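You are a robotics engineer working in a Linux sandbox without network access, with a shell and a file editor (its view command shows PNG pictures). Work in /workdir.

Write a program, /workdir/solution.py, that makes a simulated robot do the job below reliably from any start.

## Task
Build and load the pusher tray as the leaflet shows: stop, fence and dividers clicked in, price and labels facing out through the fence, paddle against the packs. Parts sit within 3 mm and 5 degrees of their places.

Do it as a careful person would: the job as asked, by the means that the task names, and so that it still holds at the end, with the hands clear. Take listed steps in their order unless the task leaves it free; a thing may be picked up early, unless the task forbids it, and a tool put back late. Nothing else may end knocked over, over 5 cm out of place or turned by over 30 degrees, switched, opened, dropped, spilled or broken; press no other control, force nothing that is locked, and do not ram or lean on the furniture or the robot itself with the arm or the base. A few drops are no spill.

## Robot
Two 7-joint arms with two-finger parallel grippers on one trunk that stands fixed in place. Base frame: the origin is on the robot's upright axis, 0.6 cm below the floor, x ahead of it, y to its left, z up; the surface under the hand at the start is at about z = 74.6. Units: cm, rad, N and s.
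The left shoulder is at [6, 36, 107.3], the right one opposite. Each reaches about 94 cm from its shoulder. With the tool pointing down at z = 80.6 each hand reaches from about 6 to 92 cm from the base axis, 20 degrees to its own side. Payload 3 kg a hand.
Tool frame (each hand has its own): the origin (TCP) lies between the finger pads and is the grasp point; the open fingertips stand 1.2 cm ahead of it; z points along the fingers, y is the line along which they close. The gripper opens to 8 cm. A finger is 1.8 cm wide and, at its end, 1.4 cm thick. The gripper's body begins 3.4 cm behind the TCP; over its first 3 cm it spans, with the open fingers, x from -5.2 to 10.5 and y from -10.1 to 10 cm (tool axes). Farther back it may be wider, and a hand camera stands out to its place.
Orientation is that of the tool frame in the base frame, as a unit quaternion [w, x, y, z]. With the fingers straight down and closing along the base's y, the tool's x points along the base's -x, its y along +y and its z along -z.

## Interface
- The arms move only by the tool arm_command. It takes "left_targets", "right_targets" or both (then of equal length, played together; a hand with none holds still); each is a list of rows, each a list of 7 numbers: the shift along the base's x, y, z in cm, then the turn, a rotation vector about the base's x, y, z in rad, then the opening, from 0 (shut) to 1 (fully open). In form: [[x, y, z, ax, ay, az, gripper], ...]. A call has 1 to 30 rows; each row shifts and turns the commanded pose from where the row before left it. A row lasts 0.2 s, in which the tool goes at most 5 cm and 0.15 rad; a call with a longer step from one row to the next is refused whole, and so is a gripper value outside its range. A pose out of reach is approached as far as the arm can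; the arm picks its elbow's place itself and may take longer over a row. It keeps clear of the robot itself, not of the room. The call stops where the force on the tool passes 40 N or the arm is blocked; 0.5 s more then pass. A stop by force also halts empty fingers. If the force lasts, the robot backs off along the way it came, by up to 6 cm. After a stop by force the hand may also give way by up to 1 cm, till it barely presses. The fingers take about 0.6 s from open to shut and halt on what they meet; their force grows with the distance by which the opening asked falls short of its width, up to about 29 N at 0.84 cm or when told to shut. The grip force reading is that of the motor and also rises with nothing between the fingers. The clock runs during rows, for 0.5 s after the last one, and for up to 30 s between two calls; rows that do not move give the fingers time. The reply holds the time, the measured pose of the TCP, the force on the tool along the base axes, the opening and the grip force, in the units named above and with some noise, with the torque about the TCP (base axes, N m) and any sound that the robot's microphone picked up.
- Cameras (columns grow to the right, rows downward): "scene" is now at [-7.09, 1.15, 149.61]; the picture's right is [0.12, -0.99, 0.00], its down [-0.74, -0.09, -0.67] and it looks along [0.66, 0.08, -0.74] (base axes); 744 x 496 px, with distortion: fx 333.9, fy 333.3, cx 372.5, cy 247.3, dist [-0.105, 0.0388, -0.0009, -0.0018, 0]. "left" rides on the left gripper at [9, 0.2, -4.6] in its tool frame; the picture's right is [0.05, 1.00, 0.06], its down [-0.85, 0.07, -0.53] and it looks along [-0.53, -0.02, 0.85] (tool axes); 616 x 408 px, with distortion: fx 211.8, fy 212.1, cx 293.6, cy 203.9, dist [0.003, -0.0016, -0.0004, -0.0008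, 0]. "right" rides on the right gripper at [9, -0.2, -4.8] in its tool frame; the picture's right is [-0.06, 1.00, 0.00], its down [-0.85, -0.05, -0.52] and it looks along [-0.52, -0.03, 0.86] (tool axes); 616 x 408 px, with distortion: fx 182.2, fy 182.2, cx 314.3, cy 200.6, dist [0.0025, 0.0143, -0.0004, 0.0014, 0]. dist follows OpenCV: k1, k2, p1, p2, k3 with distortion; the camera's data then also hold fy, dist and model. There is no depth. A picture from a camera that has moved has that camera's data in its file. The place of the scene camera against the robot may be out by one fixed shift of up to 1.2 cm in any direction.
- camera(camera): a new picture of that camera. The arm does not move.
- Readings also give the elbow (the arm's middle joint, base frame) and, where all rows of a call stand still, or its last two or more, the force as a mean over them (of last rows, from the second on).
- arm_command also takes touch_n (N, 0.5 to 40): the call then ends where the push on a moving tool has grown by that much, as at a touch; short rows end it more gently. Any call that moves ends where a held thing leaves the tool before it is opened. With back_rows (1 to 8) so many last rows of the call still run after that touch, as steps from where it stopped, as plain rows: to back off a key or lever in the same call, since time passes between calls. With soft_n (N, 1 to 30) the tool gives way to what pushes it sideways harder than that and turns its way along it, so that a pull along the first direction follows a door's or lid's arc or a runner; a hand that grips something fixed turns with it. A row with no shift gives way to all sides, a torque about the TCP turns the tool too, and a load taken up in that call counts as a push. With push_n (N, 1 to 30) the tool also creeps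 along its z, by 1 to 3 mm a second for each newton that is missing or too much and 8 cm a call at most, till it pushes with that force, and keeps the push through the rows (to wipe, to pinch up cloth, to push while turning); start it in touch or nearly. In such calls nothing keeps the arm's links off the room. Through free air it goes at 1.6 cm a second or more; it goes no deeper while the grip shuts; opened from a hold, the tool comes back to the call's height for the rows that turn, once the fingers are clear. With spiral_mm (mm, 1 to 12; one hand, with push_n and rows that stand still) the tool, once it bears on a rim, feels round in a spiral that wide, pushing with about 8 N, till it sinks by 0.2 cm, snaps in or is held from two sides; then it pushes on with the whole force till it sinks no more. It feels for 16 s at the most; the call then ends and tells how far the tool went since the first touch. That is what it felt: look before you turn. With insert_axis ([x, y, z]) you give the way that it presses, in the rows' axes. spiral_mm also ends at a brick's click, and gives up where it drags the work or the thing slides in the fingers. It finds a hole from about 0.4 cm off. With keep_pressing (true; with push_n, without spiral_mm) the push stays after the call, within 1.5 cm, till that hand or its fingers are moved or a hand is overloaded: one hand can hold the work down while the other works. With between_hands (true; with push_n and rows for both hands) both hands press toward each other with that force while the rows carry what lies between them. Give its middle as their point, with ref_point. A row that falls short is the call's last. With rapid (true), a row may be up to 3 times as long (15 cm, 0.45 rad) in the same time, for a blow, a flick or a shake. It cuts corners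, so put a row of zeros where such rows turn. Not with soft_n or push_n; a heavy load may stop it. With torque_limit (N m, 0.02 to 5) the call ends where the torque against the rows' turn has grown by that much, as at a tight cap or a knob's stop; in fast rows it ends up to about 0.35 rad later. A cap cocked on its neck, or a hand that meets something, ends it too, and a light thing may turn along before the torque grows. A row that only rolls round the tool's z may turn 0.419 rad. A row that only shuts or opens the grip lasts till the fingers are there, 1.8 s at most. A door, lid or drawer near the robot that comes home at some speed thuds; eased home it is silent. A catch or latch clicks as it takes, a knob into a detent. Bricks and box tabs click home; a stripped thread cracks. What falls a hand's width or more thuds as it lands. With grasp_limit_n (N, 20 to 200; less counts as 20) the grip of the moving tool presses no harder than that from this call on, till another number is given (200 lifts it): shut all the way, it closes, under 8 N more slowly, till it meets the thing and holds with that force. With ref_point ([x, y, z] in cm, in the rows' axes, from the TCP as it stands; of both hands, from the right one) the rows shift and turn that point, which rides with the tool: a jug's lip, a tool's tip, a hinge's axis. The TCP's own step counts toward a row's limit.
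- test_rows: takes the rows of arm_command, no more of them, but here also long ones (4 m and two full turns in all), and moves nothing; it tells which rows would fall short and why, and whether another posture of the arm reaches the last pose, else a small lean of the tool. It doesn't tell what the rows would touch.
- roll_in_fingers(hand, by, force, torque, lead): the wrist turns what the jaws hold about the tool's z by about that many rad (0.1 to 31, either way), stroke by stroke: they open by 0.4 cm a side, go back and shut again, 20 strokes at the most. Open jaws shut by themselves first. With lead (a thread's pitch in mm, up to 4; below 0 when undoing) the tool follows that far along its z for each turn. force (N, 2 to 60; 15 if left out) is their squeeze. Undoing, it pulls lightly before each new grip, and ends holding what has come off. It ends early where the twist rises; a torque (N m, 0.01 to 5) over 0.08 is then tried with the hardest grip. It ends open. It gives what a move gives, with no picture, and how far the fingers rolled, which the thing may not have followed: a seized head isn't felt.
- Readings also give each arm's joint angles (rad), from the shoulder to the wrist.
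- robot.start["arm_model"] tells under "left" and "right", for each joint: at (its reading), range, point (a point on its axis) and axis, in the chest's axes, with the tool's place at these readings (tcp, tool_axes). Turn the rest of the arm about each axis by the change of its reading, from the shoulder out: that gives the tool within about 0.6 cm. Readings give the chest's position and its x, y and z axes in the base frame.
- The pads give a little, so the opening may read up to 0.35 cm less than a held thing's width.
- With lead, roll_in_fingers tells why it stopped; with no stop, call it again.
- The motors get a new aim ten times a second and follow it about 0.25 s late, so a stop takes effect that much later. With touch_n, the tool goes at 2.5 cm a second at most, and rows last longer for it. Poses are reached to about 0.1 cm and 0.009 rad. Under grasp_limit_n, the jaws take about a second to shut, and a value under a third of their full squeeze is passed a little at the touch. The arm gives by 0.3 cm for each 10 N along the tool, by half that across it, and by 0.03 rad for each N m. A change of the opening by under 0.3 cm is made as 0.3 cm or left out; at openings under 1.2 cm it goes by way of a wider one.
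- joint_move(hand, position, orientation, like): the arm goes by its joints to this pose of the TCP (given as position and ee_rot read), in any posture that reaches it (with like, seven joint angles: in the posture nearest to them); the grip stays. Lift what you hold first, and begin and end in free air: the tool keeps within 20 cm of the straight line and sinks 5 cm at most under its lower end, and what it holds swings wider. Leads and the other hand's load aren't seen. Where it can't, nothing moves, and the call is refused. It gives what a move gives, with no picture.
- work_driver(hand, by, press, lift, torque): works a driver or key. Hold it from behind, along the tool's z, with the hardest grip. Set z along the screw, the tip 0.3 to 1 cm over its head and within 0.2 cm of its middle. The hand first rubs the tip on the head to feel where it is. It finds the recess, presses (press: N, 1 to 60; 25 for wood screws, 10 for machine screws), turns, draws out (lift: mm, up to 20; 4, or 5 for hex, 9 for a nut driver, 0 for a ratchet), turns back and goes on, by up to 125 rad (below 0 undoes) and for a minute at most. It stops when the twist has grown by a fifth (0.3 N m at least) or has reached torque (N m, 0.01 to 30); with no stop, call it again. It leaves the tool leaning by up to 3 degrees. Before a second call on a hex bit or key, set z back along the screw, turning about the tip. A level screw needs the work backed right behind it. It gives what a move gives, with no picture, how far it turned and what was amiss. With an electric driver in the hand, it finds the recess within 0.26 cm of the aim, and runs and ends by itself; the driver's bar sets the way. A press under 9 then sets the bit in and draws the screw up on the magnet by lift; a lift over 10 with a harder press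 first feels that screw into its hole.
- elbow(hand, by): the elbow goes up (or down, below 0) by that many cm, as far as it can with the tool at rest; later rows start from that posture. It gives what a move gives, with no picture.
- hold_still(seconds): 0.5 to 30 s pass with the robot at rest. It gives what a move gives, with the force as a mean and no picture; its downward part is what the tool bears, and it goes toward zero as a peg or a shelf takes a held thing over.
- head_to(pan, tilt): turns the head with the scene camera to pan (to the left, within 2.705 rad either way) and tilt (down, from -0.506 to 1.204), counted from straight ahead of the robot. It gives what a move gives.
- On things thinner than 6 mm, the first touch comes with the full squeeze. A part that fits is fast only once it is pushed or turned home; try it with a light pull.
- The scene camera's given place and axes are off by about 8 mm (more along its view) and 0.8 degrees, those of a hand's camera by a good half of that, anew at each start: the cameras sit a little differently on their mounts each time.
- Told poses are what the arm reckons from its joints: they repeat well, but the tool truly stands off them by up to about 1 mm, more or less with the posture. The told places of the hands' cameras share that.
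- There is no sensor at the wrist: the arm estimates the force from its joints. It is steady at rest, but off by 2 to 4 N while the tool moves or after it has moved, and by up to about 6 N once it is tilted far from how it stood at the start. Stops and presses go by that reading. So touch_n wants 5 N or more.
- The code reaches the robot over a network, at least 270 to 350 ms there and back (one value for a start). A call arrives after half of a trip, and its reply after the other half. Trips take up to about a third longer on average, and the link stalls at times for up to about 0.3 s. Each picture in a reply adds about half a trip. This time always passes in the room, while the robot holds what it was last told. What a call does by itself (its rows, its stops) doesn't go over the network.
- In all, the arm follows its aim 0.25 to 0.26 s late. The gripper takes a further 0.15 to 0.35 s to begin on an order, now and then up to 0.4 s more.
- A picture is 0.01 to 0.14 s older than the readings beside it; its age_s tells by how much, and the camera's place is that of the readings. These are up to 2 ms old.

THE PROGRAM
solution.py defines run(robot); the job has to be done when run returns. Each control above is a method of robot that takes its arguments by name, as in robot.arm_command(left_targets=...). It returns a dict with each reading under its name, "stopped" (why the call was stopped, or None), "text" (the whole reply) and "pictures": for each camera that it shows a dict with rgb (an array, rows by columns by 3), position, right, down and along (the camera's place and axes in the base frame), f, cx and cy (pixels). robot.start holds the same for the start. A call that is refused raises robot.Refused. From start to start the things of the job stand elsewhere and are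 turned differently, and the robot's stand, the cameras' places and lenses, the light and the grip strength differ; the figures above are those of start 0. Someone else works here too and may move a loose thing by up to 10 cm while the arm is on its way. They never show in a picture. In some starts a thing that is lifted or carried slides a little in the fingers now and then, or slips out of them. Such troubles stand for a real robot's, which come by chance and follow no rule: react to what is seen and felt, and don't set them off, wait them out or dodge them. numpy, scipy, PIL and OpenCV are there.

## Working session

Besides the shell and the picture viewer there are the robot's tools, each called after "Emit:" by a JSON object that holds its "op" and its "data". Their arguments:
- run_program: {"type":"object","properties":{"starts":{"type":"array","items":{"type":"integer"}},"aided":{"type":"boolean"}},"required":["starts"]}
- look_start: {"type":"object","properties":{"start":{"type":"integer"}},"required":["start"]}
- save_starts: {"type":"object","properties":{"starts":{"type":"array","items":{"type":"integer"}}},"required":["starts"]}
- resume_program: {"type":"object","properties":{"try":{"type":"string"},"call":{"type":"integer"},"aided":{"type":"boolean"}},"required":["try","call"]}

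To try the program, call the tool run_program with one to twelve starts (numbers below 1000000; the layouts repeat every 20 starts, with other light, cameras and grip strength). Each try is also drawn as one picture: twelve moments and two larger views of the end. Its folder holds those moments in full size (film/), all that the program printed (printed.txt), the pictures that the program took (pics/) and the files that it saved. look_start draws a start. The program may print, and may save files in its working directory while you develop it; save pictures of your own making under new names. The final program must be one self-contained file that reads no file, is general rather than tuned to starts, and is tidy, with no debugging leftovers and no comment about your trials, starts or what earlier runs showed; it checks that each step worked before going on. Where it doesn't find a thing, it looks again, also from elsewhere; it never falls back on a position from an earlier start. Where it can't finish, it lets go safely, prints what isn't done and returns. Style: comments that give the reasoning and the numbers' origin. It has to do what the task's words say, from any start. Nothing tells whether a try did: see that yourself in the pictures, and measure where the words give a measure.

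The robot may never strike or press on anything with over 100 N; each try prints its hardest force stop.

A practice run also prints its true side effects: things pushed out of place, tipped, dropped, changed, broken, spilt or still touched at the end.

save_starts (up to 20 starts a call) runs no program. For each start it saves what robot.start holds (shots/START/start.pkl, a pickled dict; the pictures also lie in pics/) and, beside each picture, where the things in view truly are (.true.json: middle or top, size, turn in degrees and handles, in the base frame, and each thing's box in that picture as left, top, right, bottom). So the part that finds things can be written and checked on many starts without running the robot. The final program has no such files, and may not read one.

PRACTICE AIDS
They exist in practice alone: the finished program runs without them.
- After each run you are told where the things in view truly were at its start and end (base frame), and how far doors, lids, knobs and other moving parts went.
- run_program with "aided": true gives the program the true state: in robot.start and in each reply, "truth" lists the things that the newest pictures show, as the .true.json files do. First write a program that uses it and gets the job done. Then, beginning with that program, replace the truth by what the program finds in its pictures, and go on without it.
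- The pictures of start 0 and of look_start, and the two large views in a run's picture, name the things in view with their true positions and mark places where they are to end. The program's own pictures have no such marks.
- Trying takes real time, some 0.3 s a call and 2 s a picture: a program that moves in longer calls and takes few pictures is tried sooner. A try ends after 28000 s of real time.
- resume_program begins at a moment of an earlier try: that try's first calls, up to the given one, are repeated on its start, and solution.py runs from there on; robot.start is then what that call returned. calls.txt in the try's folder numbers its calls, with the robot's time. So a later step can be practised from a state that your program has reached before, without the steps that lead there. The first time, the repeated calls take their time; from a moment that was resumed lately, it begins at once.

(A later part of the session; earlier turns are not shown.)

Emit:
{"op": "run_program", "data": {"starts": [300,301,302,303,304,305,306,307,308,309]}}

```text
start 300: the program ran to its end; ended at 1167 s after 631 calls; force stops 0; side effects: none; picture: runs/054_start300/film.png
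truly, at the start (base frame, cm): pusher track middle [60.4, -0.3, 75.6], turned -83.0 degrees; pusher paddle middle [78.4, -19.4, 78.1], turned 46.0 degrees; coil spring middle [63.2, -31.2, 76.6], turned 59.0 degrees; sprout price card middle [75.1, 23.2, 77.6], turned -34.0 degrees; slim sprout pack middle [50.5, -27.5, 79.3], turned 103.0 degrees; slim sprout pack middle [60.1, 25.0, 79.3], turned -77.0 degrees; slim sprout pack middle [45.5, 35.7, 79.3], turned -173.0 degrees; rear stop middle [78.8, -30.3, 75.4], turned -10.0 degrees; clear fence middle [44.3, 22.5, 75.2], turned -92.0 degrees; lane divider middle [44.7, -2.6, 77.3], turned -85.0 degrees; lane divider middle [49.3, -5.3, 77.3], turned -93.0 degrees; spring holder middle [63.2, -31.2, 75.4], turned -121.0 degrees; card holder middle [75.0, 23.1, 75.4], turned -34.0 degrees; leaflet middle [91.3, -6.2, 88.7], turned -76.0 degrees
truly, at the end (base frame, cm): pusher track middle [60.4, -0.1, 75.6], turned -83.0 degrees; pusher paddle middle [60.8, -3.5, 79.3], turned -83.0 degrees; coil spring middle [60.8, -4.1, 78.3], turned 97.0 degrees; sprout price card middle [58.7, 13.3, 79.2], turned -172.0 degrees; slim sprout pack middle [60.2, 1.2, 81.2], turned -173.0 degrees; slim sprout pack middle [59.0, 10.5, 81.2], turned -173.0 degrees; slim sprout pack middle [59.6, 5.7, 81.2], turned -173.0 degrees; rear stop middle [61.8, -11.6, 76.9], turned -83.0 degrees; clear fence middle [58.7, 13.3, 77.4], turned -83.0 degrees; lane divider middle [55.0, 0.4, 77.9], turned -83.0 degrees; lane divider middle [65.5, 1.7, 77.9], turned -83.0 degrees; plum middle [36.9, 89.8, 77.6], turned 3.0 degrees; plum middle [43.6, 91.3, 77.6], turned 93.0 degrees
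The tray is built and loaded.

start 301: the program ran to its end; ended at 1075 s after 592 calls; force stops 0; side effects: none; picture: runs/054_start301/film.png
truly, at the start (base frame, cm): pusher track middle [44.3, -5.5, 74.1], turned -81.0 degrees; pusher paddle middle [63.8, -25.8, 76.7], turned -41.0 degrees; coil spring middle [41.6, -30.0, 75.1], turned 99.0 degrees; sprout price card middle [44.5, 21.4, 76.2], turned -74.0 degrees; slim sprout pack middle [56.7, 20.3, 77.8], turned 26.0 degrees; slim sprout pack middle [27.0, -22.2, 77.8], turned -92.0 degrees; slim sprout pack middle [54.1, 33.5, 77.8], turned -99.0 degrees; rear stop middle [52.4, -30.6, 73.9], turned 73.0 degrees; clear fence middle [38.5, 20.0, 73.7], turned 10.0 degrees; lane divider middle [27.5, -4.1, 75.8], turned -95.0 degrees; lane divider middle [32.4, -12.5, 75.8], turned -88.0 degrees; card holder middle [44.4, 21.3, 73.9], turned -74.0 degrees; spring holder middle [41.6, -30.0, 73.9], turned -81.0 degrees; leaflet middle [74.7, 6.3, 85.7], turned -97.0 degrees
truly, at the end (base frame, cm): pusher track middle [44.3, -5.2, 74.1], turned -81.0 degrees; pusher paddle middle [44.8, -8.5, 77.8], turned -81.0 degrees; coil spring middle [44.9, -9.2, 76.8], turned 99.0 degrees; sprout price card middle [42.2, 8.1, 77.8], turned -171.0 degrees; slim sprout pack middle [44.0, -3.9, 79.7], turned -171.0 degrees; slim sprout pack middle [42.5, 5.2, 79.7], turned -171.0 degrees; slim sprout pack middle [43.4, 0.5, 79.7], turned -171.0 degrees; rear stop middle [46.0, -16.6, 75.4], turned -81.0 degrees; clear fence middle [42.2, 8.1, 75.9], turned 99.0 degrees; lane divider middle [38.9, -4.9, 76.4], turned -81.0 degrees; lane divider middle [49.3, -3.3, 76.4], turned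 -81.0 degrees; plum middle [47.5, 89.7, 76.1], turned 81.0 degrees
The tray is built and loaded.

start 302: the program ran to its end; ended at 1373 s after 738 calls; force stops 1, the hardest at 40 N; side effects: none; picture: runs/054_start302/film.png
truly, at the start (base frame, cm): pusher track middle [55.9, -15.8, 74.5], turned -109.0 degrees; pusher paddle middle [74.0, 26.7, 77.0], turned -111.0 degrees; coil spring middle [48.8, -38.5, 75.5], turned 89.0 degrees; sprout price card middle [58.8, -38.3, 76.6], turned 76.0 degrees; slim sprout pack middle [71.8, 5.0, 78.2], turned 64.0 degrees; slim sprout pack middle [54.7, 7.2, 78.2], turned -51.0 degrees; slim sprout pack middle [34.6, -30.8, 78.2], turned 78.0 degrees; rear stop middle [64.3, -46.1, 74.3], turned 111.0 degrees; clear fence middle [44.5, 6.9, 74.1], turned -59.0 degrees; lane divider middle [37.0, -12.0, 76.2], turned -86.0 degrees; lane divider middle [43.4, -15.5, 76.2], turned -108.0 degrees; spring holder middle [48.8, -38.5, 74.3], turned -91.0 degrees; card holder middle [59.0, -38.4, 74.3], turned 76.0 degrees; leaflet middle [84.7, -22.9, 87.6], turned -96.0 degrees
truly, at the end (base frame, cm): pusher track middle [55.9, -15.7, 74.5], turned -109.0 degrees; pusher paddle middle [54.9, -18.9, 78.2], turned -109.0 degrees; coil spring middle [54.6, -19.6, 77.2], turned 71.0 degrees; sprout price card middle [60.3, -2.9, 78.1], turned 161.0 degrees; slim sprout pack middle [56.3, -14.4, 80.1], turned 161.0 degrees; slim sprout pack middle [59.3, -5.6, 80.1], turned 162.0 degrees; slim sprout pack middle [57.8, -10.1, 80.1], turned 161.0 degrees; rear stop middle [52.2, -26.7, 75.8], turned 71.0 degrees; clear fence middle [60.3, -2.9, 76.3], turned 71.0 degrees; lane divider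 middle [51.3, -12.9, 76.8], turned -109.0 degrees; lane divider middle [61.3, -16.3, 76.8], turned -109.0 degrees; plum middle [60.6, 78.1, 76.5], turned -16.0 degrees; spring holder middle [48.8, -38.5, 74.3], turned -91.0 degrees
Trouble: the fence does not sit in the fingers as planned
Trouble: stopped in row 2 (right hand): the held thing left the tool; the commanded pose is now the measured one
The tray is built and loaded.

start 303: the program ran to its end; ended at 1414 s after 753 calls; force stops 0; side effects: none; picture: runs/054_start303/film.png
truly, at the start (base frame, cm): pusher track middle [72.9, -3.4, 75.6], turned 102.0 degrees; pusher paddle middle [83.4, -32.8, 78.4], turned 178.0 degrees; coil spring middle [62.7, -25.3, 76.7], turned -81.0 degrees; sprout price card middle [79.2, 40.5, 77.9], turned 66.0 degrees; slim sprout pack middle [79.9, 24.1, 79.7], turned -103.0 degrees; slim sprout pack middle [70.6, 23.8, 79.7], turned 140.0 degrees; slim sprout pack middle [53.2, -30.7, 79.7], turned -132.0 degrees; rear stop middle [63.5, -39.6, 75.5], turned -93.0 degrees; clear fence middle [56.6, 22.9, 75.2], turned -40.0 degrees; lane divider middle [48.9, 7.1, 77.5], turned -88.0 degrees; lane divider middle [55.2, -4.2, 77.5], turned -90.0 degrees; spring holder middle [62.7, -25.3, 75.5], turned -82.0 degrees; card holder middle [79.4, 40.4, 75.5], turned 66.0 degrees
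truly, at the end (base frame, cm): pusher track middle [72.9, -3.6, 75.6], turned 102.0 degrees; pusher paddle middle [72.2, 0.0, 79.7], turned 102.0 degrees; coil spring middle [72.0, 0.7, 78.7], turned -78.0 degrees; sprout price card middle [76.0, -18.0, 79.6], turned 12.0 degrees; slim sprout pack middle [75.4, -14.9, 81.8], turned 12.0 degrees; slim sprout pack middle [73.2, -5.0, 81.8], turned 12.0 degrees; slim sprout pack middle [74.3, -9.8, 81.8], turned 12.0 degrees; rear stop middle [70.3, 8.8, 77.1], turned -78.0 degrees; clear fence middle [76.0, -18.0, 77.6], turned 102.0 degrees; lane divider middle [78.8, -3.6, 78.1], turned -78.0 degrees; lane divider middle [67.6, -6.0, 78.1], turned -78.0 degrees
Trouble: the left arm fell short
The tray is built and loaded.

start 304: the program ran to its end; ended at 1225 s after 670 calls; force stops 0; side effects: none; picture: runs/054_start304/film.png
truly, at the start (base frame, cm): pusher track middle [57.0, -1.7, 75.8], turned -113.0 degrees; pusher paddle middle [69.8, 35.4, 78.6], turned 55.0 degrees; coil spring middle [48.3, -28.0, 76.9], turned 88.0 degrees; sprout price card middle [37.5, -23.7, 78.1], turned -110.0 degrees; slim sprout pack middle [74.9, 21.2, 79.8], turned 179.0 degrees; slim sprout pack middle [55.4, 23.2, 79.8], turned -138.0 degrees; slim sprout pack middle [62.1, -24.8, 79.8], turned -67.0 degrees; rear stop middle [48.2, -40.6, 75.6], turned -165.0 degrees; clear fence middle [41.3, 28.2, 75.4], turned 120.0 degrees; lane divider middle [36.8, 3.3, 77.6], turned -94.0 degrees; lane divider middle [43.7, 4.1, 77.6], turned -96.0 degrees; spring holder middle [48.3, -28.0, 75.6], turned -92.0 degrees; card holder middle [37.4, -23.7, 75.6], turned -110.0 degrees; leaflet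 middle [81.3, -9.0, 88.6], turned -92.0 degrees
truly, at the end (base frame, cm): pusher track middle [57.1, -1.5, 75.8], turned -113.0 degrees; pusher paddle middle [55.6, -4.9, 79.9], turned -113.0 degrees; coil spring middle [55.3, -5.5, 78.8], turned 67.0 degrees; sprout price card middle [62.8, 12.1, 79.8], turned 157.0 degrees; slim sprout pack middle [57.6, -0.1, 81.9], turned 157.0 degrees; slim sprout pack middle [61.5, 9.2, 81.9], turned 158.0 degrees; slim sprout pack middle [59.6, 4.4, 81.9], turned 157.0 degrees; rear stop middle [52.2, -13.2, 77.2], turned -112.0 degrees; clear fence middle [62.8, 12.2, 77.8], turned 67.0 degrees; lane divider middle [52.2, 1.9, 78.3], turned -113.0 degrees; lane divider middle [62.9, -2.6, 78.3], turned -113.0 degrees
The tray is built and loaded.

start 305: the program ran to its end; ended at 1227 s after 648 calls; force stops 0; side effects: none; picture: runs/054_start305/film.png
truly, at the start (base frame, cm): pusher track middle [66.4, -9.7, 74.3], turned -75.0 degrees; pusher paddle middle [69.6, -30.8, 76.9], turned -145.0 degrees; coil spring middle [62.9, -35.7, 75.3], turned 103.0 degrees; sprout price card middle [55.4, 25.0, 76.4], turned 28.0 degrees; slim sprout pack middle [57.1, 14.2, 78.1], turned 128.0 degrees; slim sprout pack middle [49.9, -35.4, 78.1], turned 121.0 degrees; slim sprout pack middle [55.8, 35.0, 78.1], turned -124.0 degrees; rear stop middle [81.0, -44.0, 74.1], turned 157.0 degrees; clear fence middle [42.1, 16.5, 73.9], turned -79.0 degrees; lane divider middle [45.7, -10.5, 76.0], turned -86.0 degrees; lane divider middle [54.0, -4.1, 76.0], turned -80.0 degrees; spring holder middle [62.9, -35.7, 74.1], turned -80.0 degrees; card holder middle [55.4, 24.9, 74.1], turned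 28.0 degrees; leaflet middle [89.0, -8.2, 85.7], turned -75.0 degrees
truly, at the end (base frame, cm): pusher track middle [66.4, -9.6, 74.3], turned -74.0 degrees; pusher paddle middle [67.3, -12.9, 78.2], turned -75.0 degrees; coil spring middle [67.6, -13.7, 77.1], turned 105.0 degrees; sprout price card middle [62.7, 3.9, 78.1], turned -165.0 degrees; slim sprout pack middle [66.0, -8.2, 80.1], turned -165.0 degrees; slim sprout pack middle [63.4, 1.0, 80.1], turned -164.0 degrees; slim sprout pack middle [64.8, -3.7, 80.1], turned -165.0 degrees; rear stop middle [69.6, -21.2, 75.6], turned -74.0 degrees; clear fence middle [62.7, 3.9, 76.1], turned 106.0 degrees; lane divider middle [60.8, -9.9, 76.6], turned -75.0 degrees; lane divider middle [71.4, -7.0, 76.6], turned -74.0 degrees; plum middle [41.3, 80.6, 76.3], turned 0.0 degrees; plum middle [48.0, 81.7, 76.3], turned 91.0 degrees; plum middle [46.8, 88.4, 76.3], turned -106.0 degrees
The tray is built and loaded.

start 306: the program ran to its end; ended at 1262 s after 677 calls; force stops 0; side effects: none; picture: runs/054_start306/film.png
truly, at the start (base frame, cm): pusher track middle [56.0, 1.2, 75.1], turned -81.0 degrees; pusher paddle middle [59.6, -26.6, 77.9], turned 53.0 degrees; coil spring middle [45.4, -30.8, 76.2], turned 90.0 degrees; sprout price card middle [52.7, 25.9, 77.4], turned -92.0 degrees; slim sprout pack middle [60.3, 24.8, 79.1], turned 93.0 degrees; slim sprout pack middle [34.5, -29.5, 79.1], turned -90.0 degrees; slim sprout pack middle [53.0, 39.9, 79.1], turned -60.0 degrees; rear stop middle [59.3, -35.9, 74.9], turned 40.0 degrees; clear fence middle [36.3, 19.7, 74.7], turned 153.0 degrees; lane divider middle [37.0, -9.1, 76.9], turned -95.0 degrees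; lane divider middle [43.7, -0.3, 76.9], turned -85.0 degrees; card holder middle [52.5, 25.9, 74.9], turned -92.0 degrees; leaflet middle [81.0, 5.5, 87.1], turned -93.0 degrees; spring holder middle [45.4, -30.8, 74.9], turned -90.0 degrees
truly, at the end (base frame, cm): pusher track middle [56.0, 1.4, 75.1], turned -81.0 degrees; pusher paddle middle [56.6, -2.1, 79.2], turned -81.0 degrees; coil spring middle [56.7, -2.8, 78.1], turned 99.0 degrees; sprout price card middle [53.6, 16.0, 79.1], turned -171.0 degrees; slim sprout pack middle [55.7, 2.9, 81.2], turned -171.0 degrees; slim sprout pack middle [54.1, 12.9, 81.2], turned -171.0 degrees; slim sprout pack middle [55.1, 7.8, 81.2], turned -171.0 degrees; rear stop middle [58.0, -11.0, 76.5], turned -81.0 degrees; clear fence middle [53.6, 16.0, 77.1], turned -81.0 degrees; lane divider middle [50.1, 1.8, 77.6], turned -81.0 degrees; lane divider middle [61.5, 3.6, 77.6], turned -81.0 degrees
The tray is built and loaded.

start 307: the program ran to its end; ended at 2017 s after 985 calls; force stops 0; side effects: none; picture: runs/054_start307/film.png
truly, at the start (base frame, cm): pusher track middle [48.0, -9.2, 74.1], turned -93.0 degrees; pusher paddle middle [51.7, -31.0, 76.8], turned 113.0 degrees; coil spring middle [40.5, -34.7, 75.2], turned 95.0 degrees; sprout price card middle [33.4, -34.8, 76.3], turned -68.0 degrees; slim sprout pack middle [55.5, 12.8, 78.0], turned 0.0 degrees; slim sprout pack middle [49.0, 22.0, 78.0], turned 23.0 degrees; slim sprout pack middle [57.9, 34.4, 78.0], turned -110.0 degrees; rear stop middle [32.6, 16.7, 74.0], turned -120.0 degrees; clear fence middle [60.3, -40.2, 73.7], turned 97.0 degrees; lane divider middle [28.0, -13.9, 75.9], turned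 -91.0 degrees; lane divider middle [32.4, -4.5, 75.9], turned -92.0 degrees; spring holder middle [40.5, -34.7, 74.0], turned -85.0 degrees; card holder middle [33.2, -34.8, 74.0], turned -68.0 degrees; leaflet middle [71.5, -5.4, 85.5], turned -92.0 degrees
truly, at the end (base frame, cm): pusher track middle [48.0, -9.0, 74.1], turned -93.0 degrees; pusher paddle middle [47.8, -12.4, 78.1], turned -93.0 degrees; coil spring middle [47.8, -13.1, 77.0], turned 87.0 degrees; sprout price card middle [48.7, 5.2, 78.0], turned 177.0 degrees; slim sprout pack middle [48.5, 2.2, 80.0], turned 177.0 degrees; slim sprout pack middle [48.1, -7.5, 80.0], turned 177.0 degrees; slim sprout pack middle [48.3, -2.8, 80.0], turned 177.0 degrees; rear stop middle [47.4, -21.1, 75.5], turned -93.0 degrees; clear fence middle [48.7, 5.2, 76.0], turned 87.0 degrees; lane divider middle [42.5, -7.4, 76.6], turned -93.0 degrees; lane divider middle [53.6, -8.0, 76.6], turned -93.0 degrees; plum middle [43.6, 85.4, 76.1], turned -10.0 degrees; plum middle [50.4, 85.4, 76.1], turned 81.0 degrees
Trouble: stopped in row 4 (right hand): the held thing left the tool; the commanded pose is now the measured one
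Trouble: stopped in row 3 (right hand): the held thing left the tool; the commanded pose is now the measured one
Trouble: the pack is not in its seat
Trouble: the pack is not in its seat
Trouble: the pack is not in its seat
Trouble: the pack is not in its seat
Trouble: the pack is not in its seat
Trouble: the pack is not in its seat
Trouble: the pack is not in its seat
Trouble: the pack is not in its seat
Trouble: the pack is not in its seat
Trouble: the pack is not in its seat
Trouble: the pack is not in its seat
Trouble: the pack is not in its seat
Trouble: the pack is not in its seat
Trouble: the pack is not in its seat
Trouble: the pack is not in its seat
Trouble: the pack is not in its seat
Not done: find every part in its place

start 308: the program ran to its end; ended at 2276 s after 900 calls; force stops 1, the hardest at 45 N; side effects: none; picture: runs/054_start308/film.png
truly, at the start (base frame, cm): pusher track middle [51.4, 3.5, 74.0], turned -93.0 degrees; pusher paddle middle [60.3, -15.4, 76.4], turned -35.0 degrees; coil spring middle [50.5, -25.2, 74.9], turned 88.0 degrees; sprout price card middle [39.4, -25.3, 75.9], turned -120.0 degrees; slim sprout pack middle [74.4, 28.4, 77.5], turned 124.0 degrees; slim sprout pack middle [53.6, 25.0, 77.5], turned 88.0 degrees; slim sprout pack middle [59.9, 40.9, 77.5], turned 44.0 degrees; rear stop middle [38.9, 28.1, 73.8], turned 40.0 degrees; clear fence middle [58.1, -42.2, 73.6], turned 41.0 degrees; lane divider middle [34.5, 5.6, 75.6], turned -101.0 degrees; lane divider middle [39.8, 1.1, 75.6], turned -83.0 degrees; spring holder middle [50.5, -25.2, 73.8], turned -92.0 degrees; card holder middle [39.2, -25.2, 73.8], turned -120.0 degrees; leaflet middle [82.3, -3.4, 86.7],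 turned -98.0 degrees
truly, at the end (base frame, cm): pusher track middle [51.5, 3.9, 74.0], turned -93.0 degrees; pusher paddle middle [51.1, -3.9, 77.5], turned -92.0 degrees; coil spring middle [51.0, -4.7, 76.6], turned 87.0 degrees; sprout price card middle [52.1, 16.8, 77.5], turned 178.0 degrees; slim sprout pack middle [91.9, 31.7, 75.2], turned 175.0 degrees; slim sprout pack middle [52.0, 14.1, 79.3], turned 178.0 degrees; slim sprout pack middle [51.4, 0.8, 79.3], turned 178.0 degrees; rear stop middle [51.0, -7.1, 75.2], turned -93.0 degrees; clear fence middle [52.1, 16.8, 75.7], turned 87.0 degrees; lane divider middle [46.5, 5.3, 76.2], turned -93.0 degrees; lane divider middle [56.6, 4.8, 76.2], turned 87.0 degrees
Trouble: the spring does not go into its seat
Trouble: the spring does not go into its seat
Trouble: stopped in row 6 (left hand): the held thing left the tool; the commanded pose is now the measured one
Trouble: the fingers missed the fence
Trouble: the fingers missed the fence
Trouble: the fingers missed the fence
Trouble: the fingers missed the fence
Trouble: the fingers missed the fence
Trouble: the pack has slipped out of the fingers
Trouble: there is no way to take the pack to its place as it lies
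Trouble: there is no way to take the pack to its place as it lies
Trouble: stopped in row 8 (left hand): the held thing left the tool; the commanded pose is now the measured one
Trouble: no hand can get at the pack
Trouble: no hand can get at the pack
Trouble: no hand can get at the pack
Trouble: no hand can get at the pack
Trouble: no hand can get at the pack
Trouble: no hand can get at the pack
Trouble: no hand can get at the pack
Trouble: no hand can get at the pack
Trouble: no hand can get at the pack
Trouble: no hand can get at the pack
Trouble: no hand can get at the pack
Trouble: no hand can get at the pack
Trouble: no hand can get at the pack
Not done: load the middle pack; push the paddle against the packs; find every part in its place

start 309: the program ran to its end; ended at 1183 s after 655 calls; force stops 0; side effects: none; picture: runs/054_start309/film.png
truly, at the start (base frame, cm): pusher track middle [55.8, 5.5, 74.5], turned 80.0 degrees; pusher paddle middle [32.6, -15.1, 77.2], turned -15.0 degrees; coil spring middle [43.6, -21.5, 75.5], turned 60.0 degrees; sprout price card middle [63.3, 40.9, 76.7], turned 17.0 degrees; slim sprout pack middle [80.0, 27.9, 78.5], turned -164.0 degrees; slim sprout pack middle [66.5, 28.0, 78.5], turned -90.0 degrees; slim sprout pack middle [57.4, -22.5, 78.5], turned -48.0 degrees; rear stop middle [46.3, 33.4, 74.3], turned -156.0 degrees; clear fence middle [53.8, -35.2, 74.1], turned -131.0 degrees; lane divider middle [35.9, 15.3, 76.3], turned -99.0 degrees; lane divider middle [43.2, 11.3, 76.3], turned -103.0 degrees; spring holder middle [43.6, -21.5, 74.3], turned -120.0 degrees; leaflet middle [78.6, -7.2, 87.0], turned -100.0 degrees; card holder middle [63.3, 40.8, 74.3], turned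 17.0 degrees
truly, at the end (base frame, cm): pusher track middle [55.8, 5.3, 74.5], turned 80.0 degrees; pusher paddle middle [56.4, 8.7, 78.5], turned 80.0 degrees; coil spring middle [56.6, 9.4, 77.4], turned 80.0 degrees; sprout price card middle [53.1, -9.1, 78.4], turned -11.0 degrees; slim sprout pack middle [55.5, 3.7, 80.5], turned -10.0 degrees; slim sprout pack middle [54.6, -1.1, 80.5], turned -10.0 degrees; slim sprout pack middle [53.7, -6.1, 80.5], turned -11.0 degrees; rear stop middle [58.0, 17.6, 75.9], turned -100.0 degrees; clear fence middle [53.2, -9.1, 76.4], turned 80.0 degrees; lane divider middle [61.2, 3.0, 76.9], turned -100.0 degrees; lane divider middle [49.9, 5.0, 76.9], turned -100.0 degrees; lemon name plate middle [38.9, -91.7, 79.1], turned -100.0 degrees; kiwi name plate middle [43.8, -92.6, 80.2], turned -100.0 degrees; lime name plate middle [34.1, -90.9, 78.0], turned -100.0 degrees; avocado name plate middle [29.2, -90.0, 76.9], turned -100.0 degrees
The tray is built and loaded.
```

```bash
cd /workdir && cat src/i_job.py
```

```text
# ---------------------------------------------------------------------------------------------
# The job, in the leaflet's order
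# ---------------------------------------------------------------------------------------------

TRIES = 16
UNREADABLE = ValueError, IndexError, cv2.error      # what the arithmetic raises on pictures that show nothing of a thing
# How far the task lets a part be off its seat: along the track, across it and in height; and by what angle.
NEAR_ENOUGH = (0.3, 0.3, 0.3), 5 * DEG


class Job:
    def __init__(self, robot):
        self.robot = robot
        self.room = Room([Arm(robot, name, self.listen) for name in ("left", "right")], 74.2)
        self.eyes = Eyes(robot, self.room)
        self.hands = Hands(self.room, self.eyes)
        self.clicked = False    # whether the part last put in has been heard to click
        self.seats = {}         # each part in the tray, with its seat in its base
        self.homes = {}         # each holder that was moved, with where it stood
        self.surveys = 0

    def listen(self, reply):
        self.clicked |= any(sound in str(reply.get("heard")) for sound in ("snap", "click"))
        for arm in self.room.arms:
            arm.read(reply)
            if arm.holding():
                self.room.move(arm.load, arm.pose @ arm.hold)

    def steps(self):
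        return [("find the parts", self.survey),
                ("slide the paddle on", self.fit_paddle),
                ("put the spring in", self.fit_spring),
                ("click the fence in", self.click_in, FENCE, FENCE_SEAT),
                ("click the stop in", self.click_in, STOP, STOP_SEAT),
                ("put the price card in", self.fit_card),
                ("leave the card's holder where it was", self.put_holder_back),
                ("click the first divider in", self.click_in, DIVIDER, DIVIDER_SEATS[0]),
                ("click the second divider in", self.click_in, DIVIDER, DIVIDER_SEATS[1]),
                ("push the paddle back", self.move_paddle, PADDLE_BACK),
                ("load the front pack", self.load_front_pack),
                ("load the rear pack", self.load_rear_pack),
                ("load the middle pack", self.load_middle_pack),
                ("push the paddle against the packs", self.close_up),
                ("find every part in its place", self.inspect)]

    def attempt(self, step, *arguments):
        """Do a step, starting over from what is then seen whenever it goes wrong. Tells whether it is done."""
        for _ in range(TRIES):
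            try:
                self.hands.start_over()
                step(*arguments)
                return True
            except (Trouble, self.robot.Refused, *UNREADABLE) as trouble:
                print(f"Trouble: {trouble}")
                self.hands.back_off()
        return False

    def finish(self):
        """Leave whatever is still held on the table, and take the hands away."""
        for arm in self.room.arms:
            if arm.load:
                self.hands.get_rid_of_load(arm)
        for arm in self.room.arms:
            self.room.park(arm)

    def survey(self):
        room, eyes = self.room, self.eyes
        for arm in room.arms:       # first above the leaflet's height, wherever it may stand
            arm.go(pose((min(arm.aim[0, 3], 52), arm.aim[1, 3], 112), arm.aim[:3, :3]))
            room.park(arm)
        eyes.find_track_and_leaflet()
        self.surveys += 1
        views = eyes.calibrate(self.surveys - 1)
        page = carry(room.things[1].pose, room.things[1].look.points)
        eyes.find_leaflet([room.things[1].middle], sorted(views, key=lambda view: -view.sees(page).mean())[:7])
        eyes.find_parts(views)
        note("survey", None, None)  # DEV

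    def next_part(self, kind):
        """The part of that kind to go on with: one in hand, else the nearest; but one that is stuck can wait for room."""
        room = self.room
        parts = [part for part in room.of_kind(kind) if part not in self.seats]
        return min(parts, key=lambda part: (not room.holder(part), len(room.stuck[part]) > 2, room.track.gap(part.middle)))

    def lies_in(self, part, base, seat, within=NEAR_ENOUGH):
        off = carry(inverse(base.pose), part.middle) - carry(seat, part.body.middle)
        return not self.room.holder(part) and np.linalg.norm(off / within[0]) < 1 and part.off(base.pose @ seat)[1] < within[1]

    def bring_over(self, part, base, seat, depth):
        """Hold the part above its seat. Gives the arm, and the place, as the part is turned to go there."""
        move = self.hands.fetch(part, lambda: ([base.pose @ seat @ way for way in part.kind.ways], 0))
        seat = min((seat @ way for way in part.kind.ways), key=lambda T: apart(base.pose @ T, move.place)[1])
        self.hands.hold_over(move.arm, base, seat, depth)
        return move.arm, base.pose @ seat

    def put_in(self, part, base, seat, depth, across):
        """Set the part into a seat of that depth, unless it is there already."""
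        if not self.lies_in(part, base, seat):
            arm, place = self.bring_over(part, base, seat, depth)
            self.clicked = False
            self.hands.lower_into(arm, place, depth, across)
            self.hands.release(arm, place, base)
        part.base = base

    def check(self, part, base, seat, within=NEAR_ENOUGH):
        """Make sure that the part is in its seat; before it counts as amiss, it is looked at from more sides."""
        room, eyes = self.room, self.eyes
        part.base = base
        views = [eyes.picture(arm) for arm in room.arms if not arm.parked()]
        for in_doubt in (False, True):
            views += eyes.views_round(part) if in_doubt else []
            seen = eyes.confirm(part, views)
            note("check", part, None, seen, *part.off(base.pose @ seat))  # DEV
            if seen and self.lies_in(part, base, seat, within):
                self.seats[part] = seat
                return
        if not seen:
            room.lost.append(part)
        raise Trouble(f"the {part.kind.name} is not in its seat")

    def fit_paddle(self):
        """Set the paddle down behind the rail, and push it on."""
        room, paddle = self.room, self.room.of_kind(PADDLE)[0]
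        entry = paddle.sized(PADDLE_ENTRY)
        in_line = shift(min(room.along(paddle), entry[0, 3]), 0, entry[2, 3])
        self.put_in(paddle, room.track, in_line if self.lies_in(paddle, room.track, in_line) else entry, 0, X)
        self.move_paddle(PADDLE_SEAT)

    def move_paddle(self, seat):
        room, paddle = self.room, self.room.of_kind(PADDLE)[0]
        seat = paddle.sized(seat)
        if abs(room.along(paddle) - seat[0, 3]) > 0.15:
            self.hands.push_paddle(paddle, seat[0, 3])
        self.check(paddle, room.track, seat)

    def fit_spring(self):
        spring, paddle = self.next_part(SPRING), self.room.of_kind(PADDLE)[0]
        seat = spring.sized(SPRING_IN_PADDLE)
        self.put_in(spring, paddle, seat, CUP_DEPTH, Y)
        self.check(spring, paddle, seat)

    def click_in(self, kind, seat):
        """Set a part into its socket, let go and press it home: in the middle, and if need be toward the ends."""
        part = self.next_part(kind)
        along, across = (X, Y) if kind is DIVIDER else (Y, X)
        self.put_in(part, self.room.track, part.sized(seat), SLAB_TOP - SOCKET_FLOOR, across)
        top = part.body.corners[part.body.corners[:, 2] > part.body.high[2] - 0.01]
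        for share in (0, 0.6, -0.6):
            if not self.clicked:
                self.hands.press(part, top.mean(axis=0) + share * (top @ along).max() * along, lambda: self.clicked)
        if not self.clicked:
            part.base = None
            self.room.lost.append(part)
            self.eyes.find_lost()
            # The fence also goes into its socket upside down, and over the dark track its slot doesn't show.
            if kind is FENCE and self.lies_in(part, self.room.track, part.sized(seat), (1.5, 30 * DEG)):
                part.pose = part.pose @ part.sized(FENCE.mark.flip)
            raise Trouble(f"the {kind.name} did not click")
        self.seats[part], self.clicked = part.sized(seat), False

    def fit_card(self):
        room, hands, card = self.room, self.hands, self.next_part(CARD)
        seat = card.sized(CARD_SEAT)
        if card.base and card.base.kind is CARD_HOLDER:
            under_way = room.holder(card.base)
            if not under_way and not self.eyes.read_mark(card):
                room.lost.append(card)
                raise Trouble("the price card is not to be read")
            # A card can't be laid down for the other hand, but it can be taken there in its holder.
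            if under_way or not within_one_reach(room, card, room.track.pose @ seat):
                self.homes.setdefault(card.base, card.base.pose)
                hands.set_down(hands.fetch(card.base, lambda: handing_places(room, card, room.track.pose @ seat)))
        self.put_in(card, room.track, seat, SLOT_DEPTH * card.scale, Y)
        self.check(card, room.track, seat)

    def put_holder_back(self):
        for holder, home in self.homes.items():
            self.hands.set_down(self.hands.fetch(holder, lambda: ([home], 0)))

    def load_pack(self, x, leeway, clear=0.0, beyond=0.0):
        """Stand a pack in the lane within the leeway of x.

        It is lowered at x + clear, off the fence or paddle, and moved to x + beyond.
        """
        pack, track = self.next_part(PACK), self.room.track
        seat, depth = pack.sized(PACK_SEATS[0]), LANE_DEPTH * pack.scale
        seat[0, 3] = x
        within = (leeway, 0.22, 0.3), 4 * DEG       # stricter than the task, while the pack can still be taken out
        if not self.lies_in(pack, track, seat, within):
            arm, place = self.bring_over(pack, track, shift(clear) @ seat, depth)
            self.hands.lower_into(arm, place, depth, Y)
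            tool = track.pose @ shift(beyond) @ seat @ inverse(arm.hold)
            tool[2, 3] = arm.pose[2, 3] + 0.08
            arm.go(up(0.15, arm.aim), tool, pace=0.04)
            arm.settle(tool)
            self.hands.release(arm, track.pose @ seat, track)
        self.check(pack, track, seat, within)

    def packs_in_lane(self):
        return sorted((part for part in self.seats if part.kind is PACK), key=self.room.along)

    def load_front_pack(self):
        # The light track yields, so 2 mm too far bring the pack up to the fence whatever the cameras' error.
        self.load_pack(PACK_SEATS[0][0, 3] * self.room.track.scale, 0.22, clear=0.5, beyond=-0.2)

    def load_rear_pack(self):
        paddle = self.room.of_kind(PADDLE)[0]
        self.load_pack(self.room.along(paddle) - PACK_TO_PADDLE * paddle.scale - 0.05, 0.5, clear=-0.5)

    def load_middle_pack(self):
        """It goes in midway, where the fingers have room; the paddle will bring it to its place."""
        self.load_pack(np.mean([self.room.along(pack) for pack in self.packs_in_lane()]), 3)

    def close_up(self):
        """The paddle can't be pulled back from the packs; so it is stopped short, and measured with the hands away."""
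        room, hands, paddle = self.room, self.hands, self.room.of_kind(PADDLE)[0]
        seat = paddle.sized(PADDLE_SEAT)
        arm, tool = hands.push_paddle(paddle, min(seat[0, 3] + 0.45, room.along(paddle) - 0.01))
        stood = room.track.pose
        for _ in range(3):
            if not self.eyes.confirm(paddle, self.eyes.views_round(paddle)) or room.track.off(stood)[0] > 0.4:
                room.lost.append(paddle)
                raise Trouble("the paddle is not where it was")
            left = room.along(paddle) - seat[0, 3]
            if left < 0.12:
                break
            tool = hands.push_on(arm, tool, -room.track.pose[:3, 0], left)
            room.slide(paddle, seat[0, 3])
        self.check(paddle, room.track, seat)

    def inspect(self):
        """Look over the parts that are not clicked fast."""
        self.seats.update((pack, pack.sized(seat)) for pack, seat in zip(self.packs_in_lane(), PACK_SEATS))
        for part, seat in self.seats.items():
            if part.kind in (SPRING, PACK):
                self.check(part, part.base, seat)


def run(robot):
    job = Job(robot)
    steps = job.steps()
    while steps and job.attempt(*steps[0][1:]):
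        steps.pop(0)
    job.room.lost, job.hands.in_the_way = [], None
    job.attempt(job.finish)
    print("Not done: " + "; ".join(name for name, *_ in steps) if steps else "The tray is built and loaded.")
```

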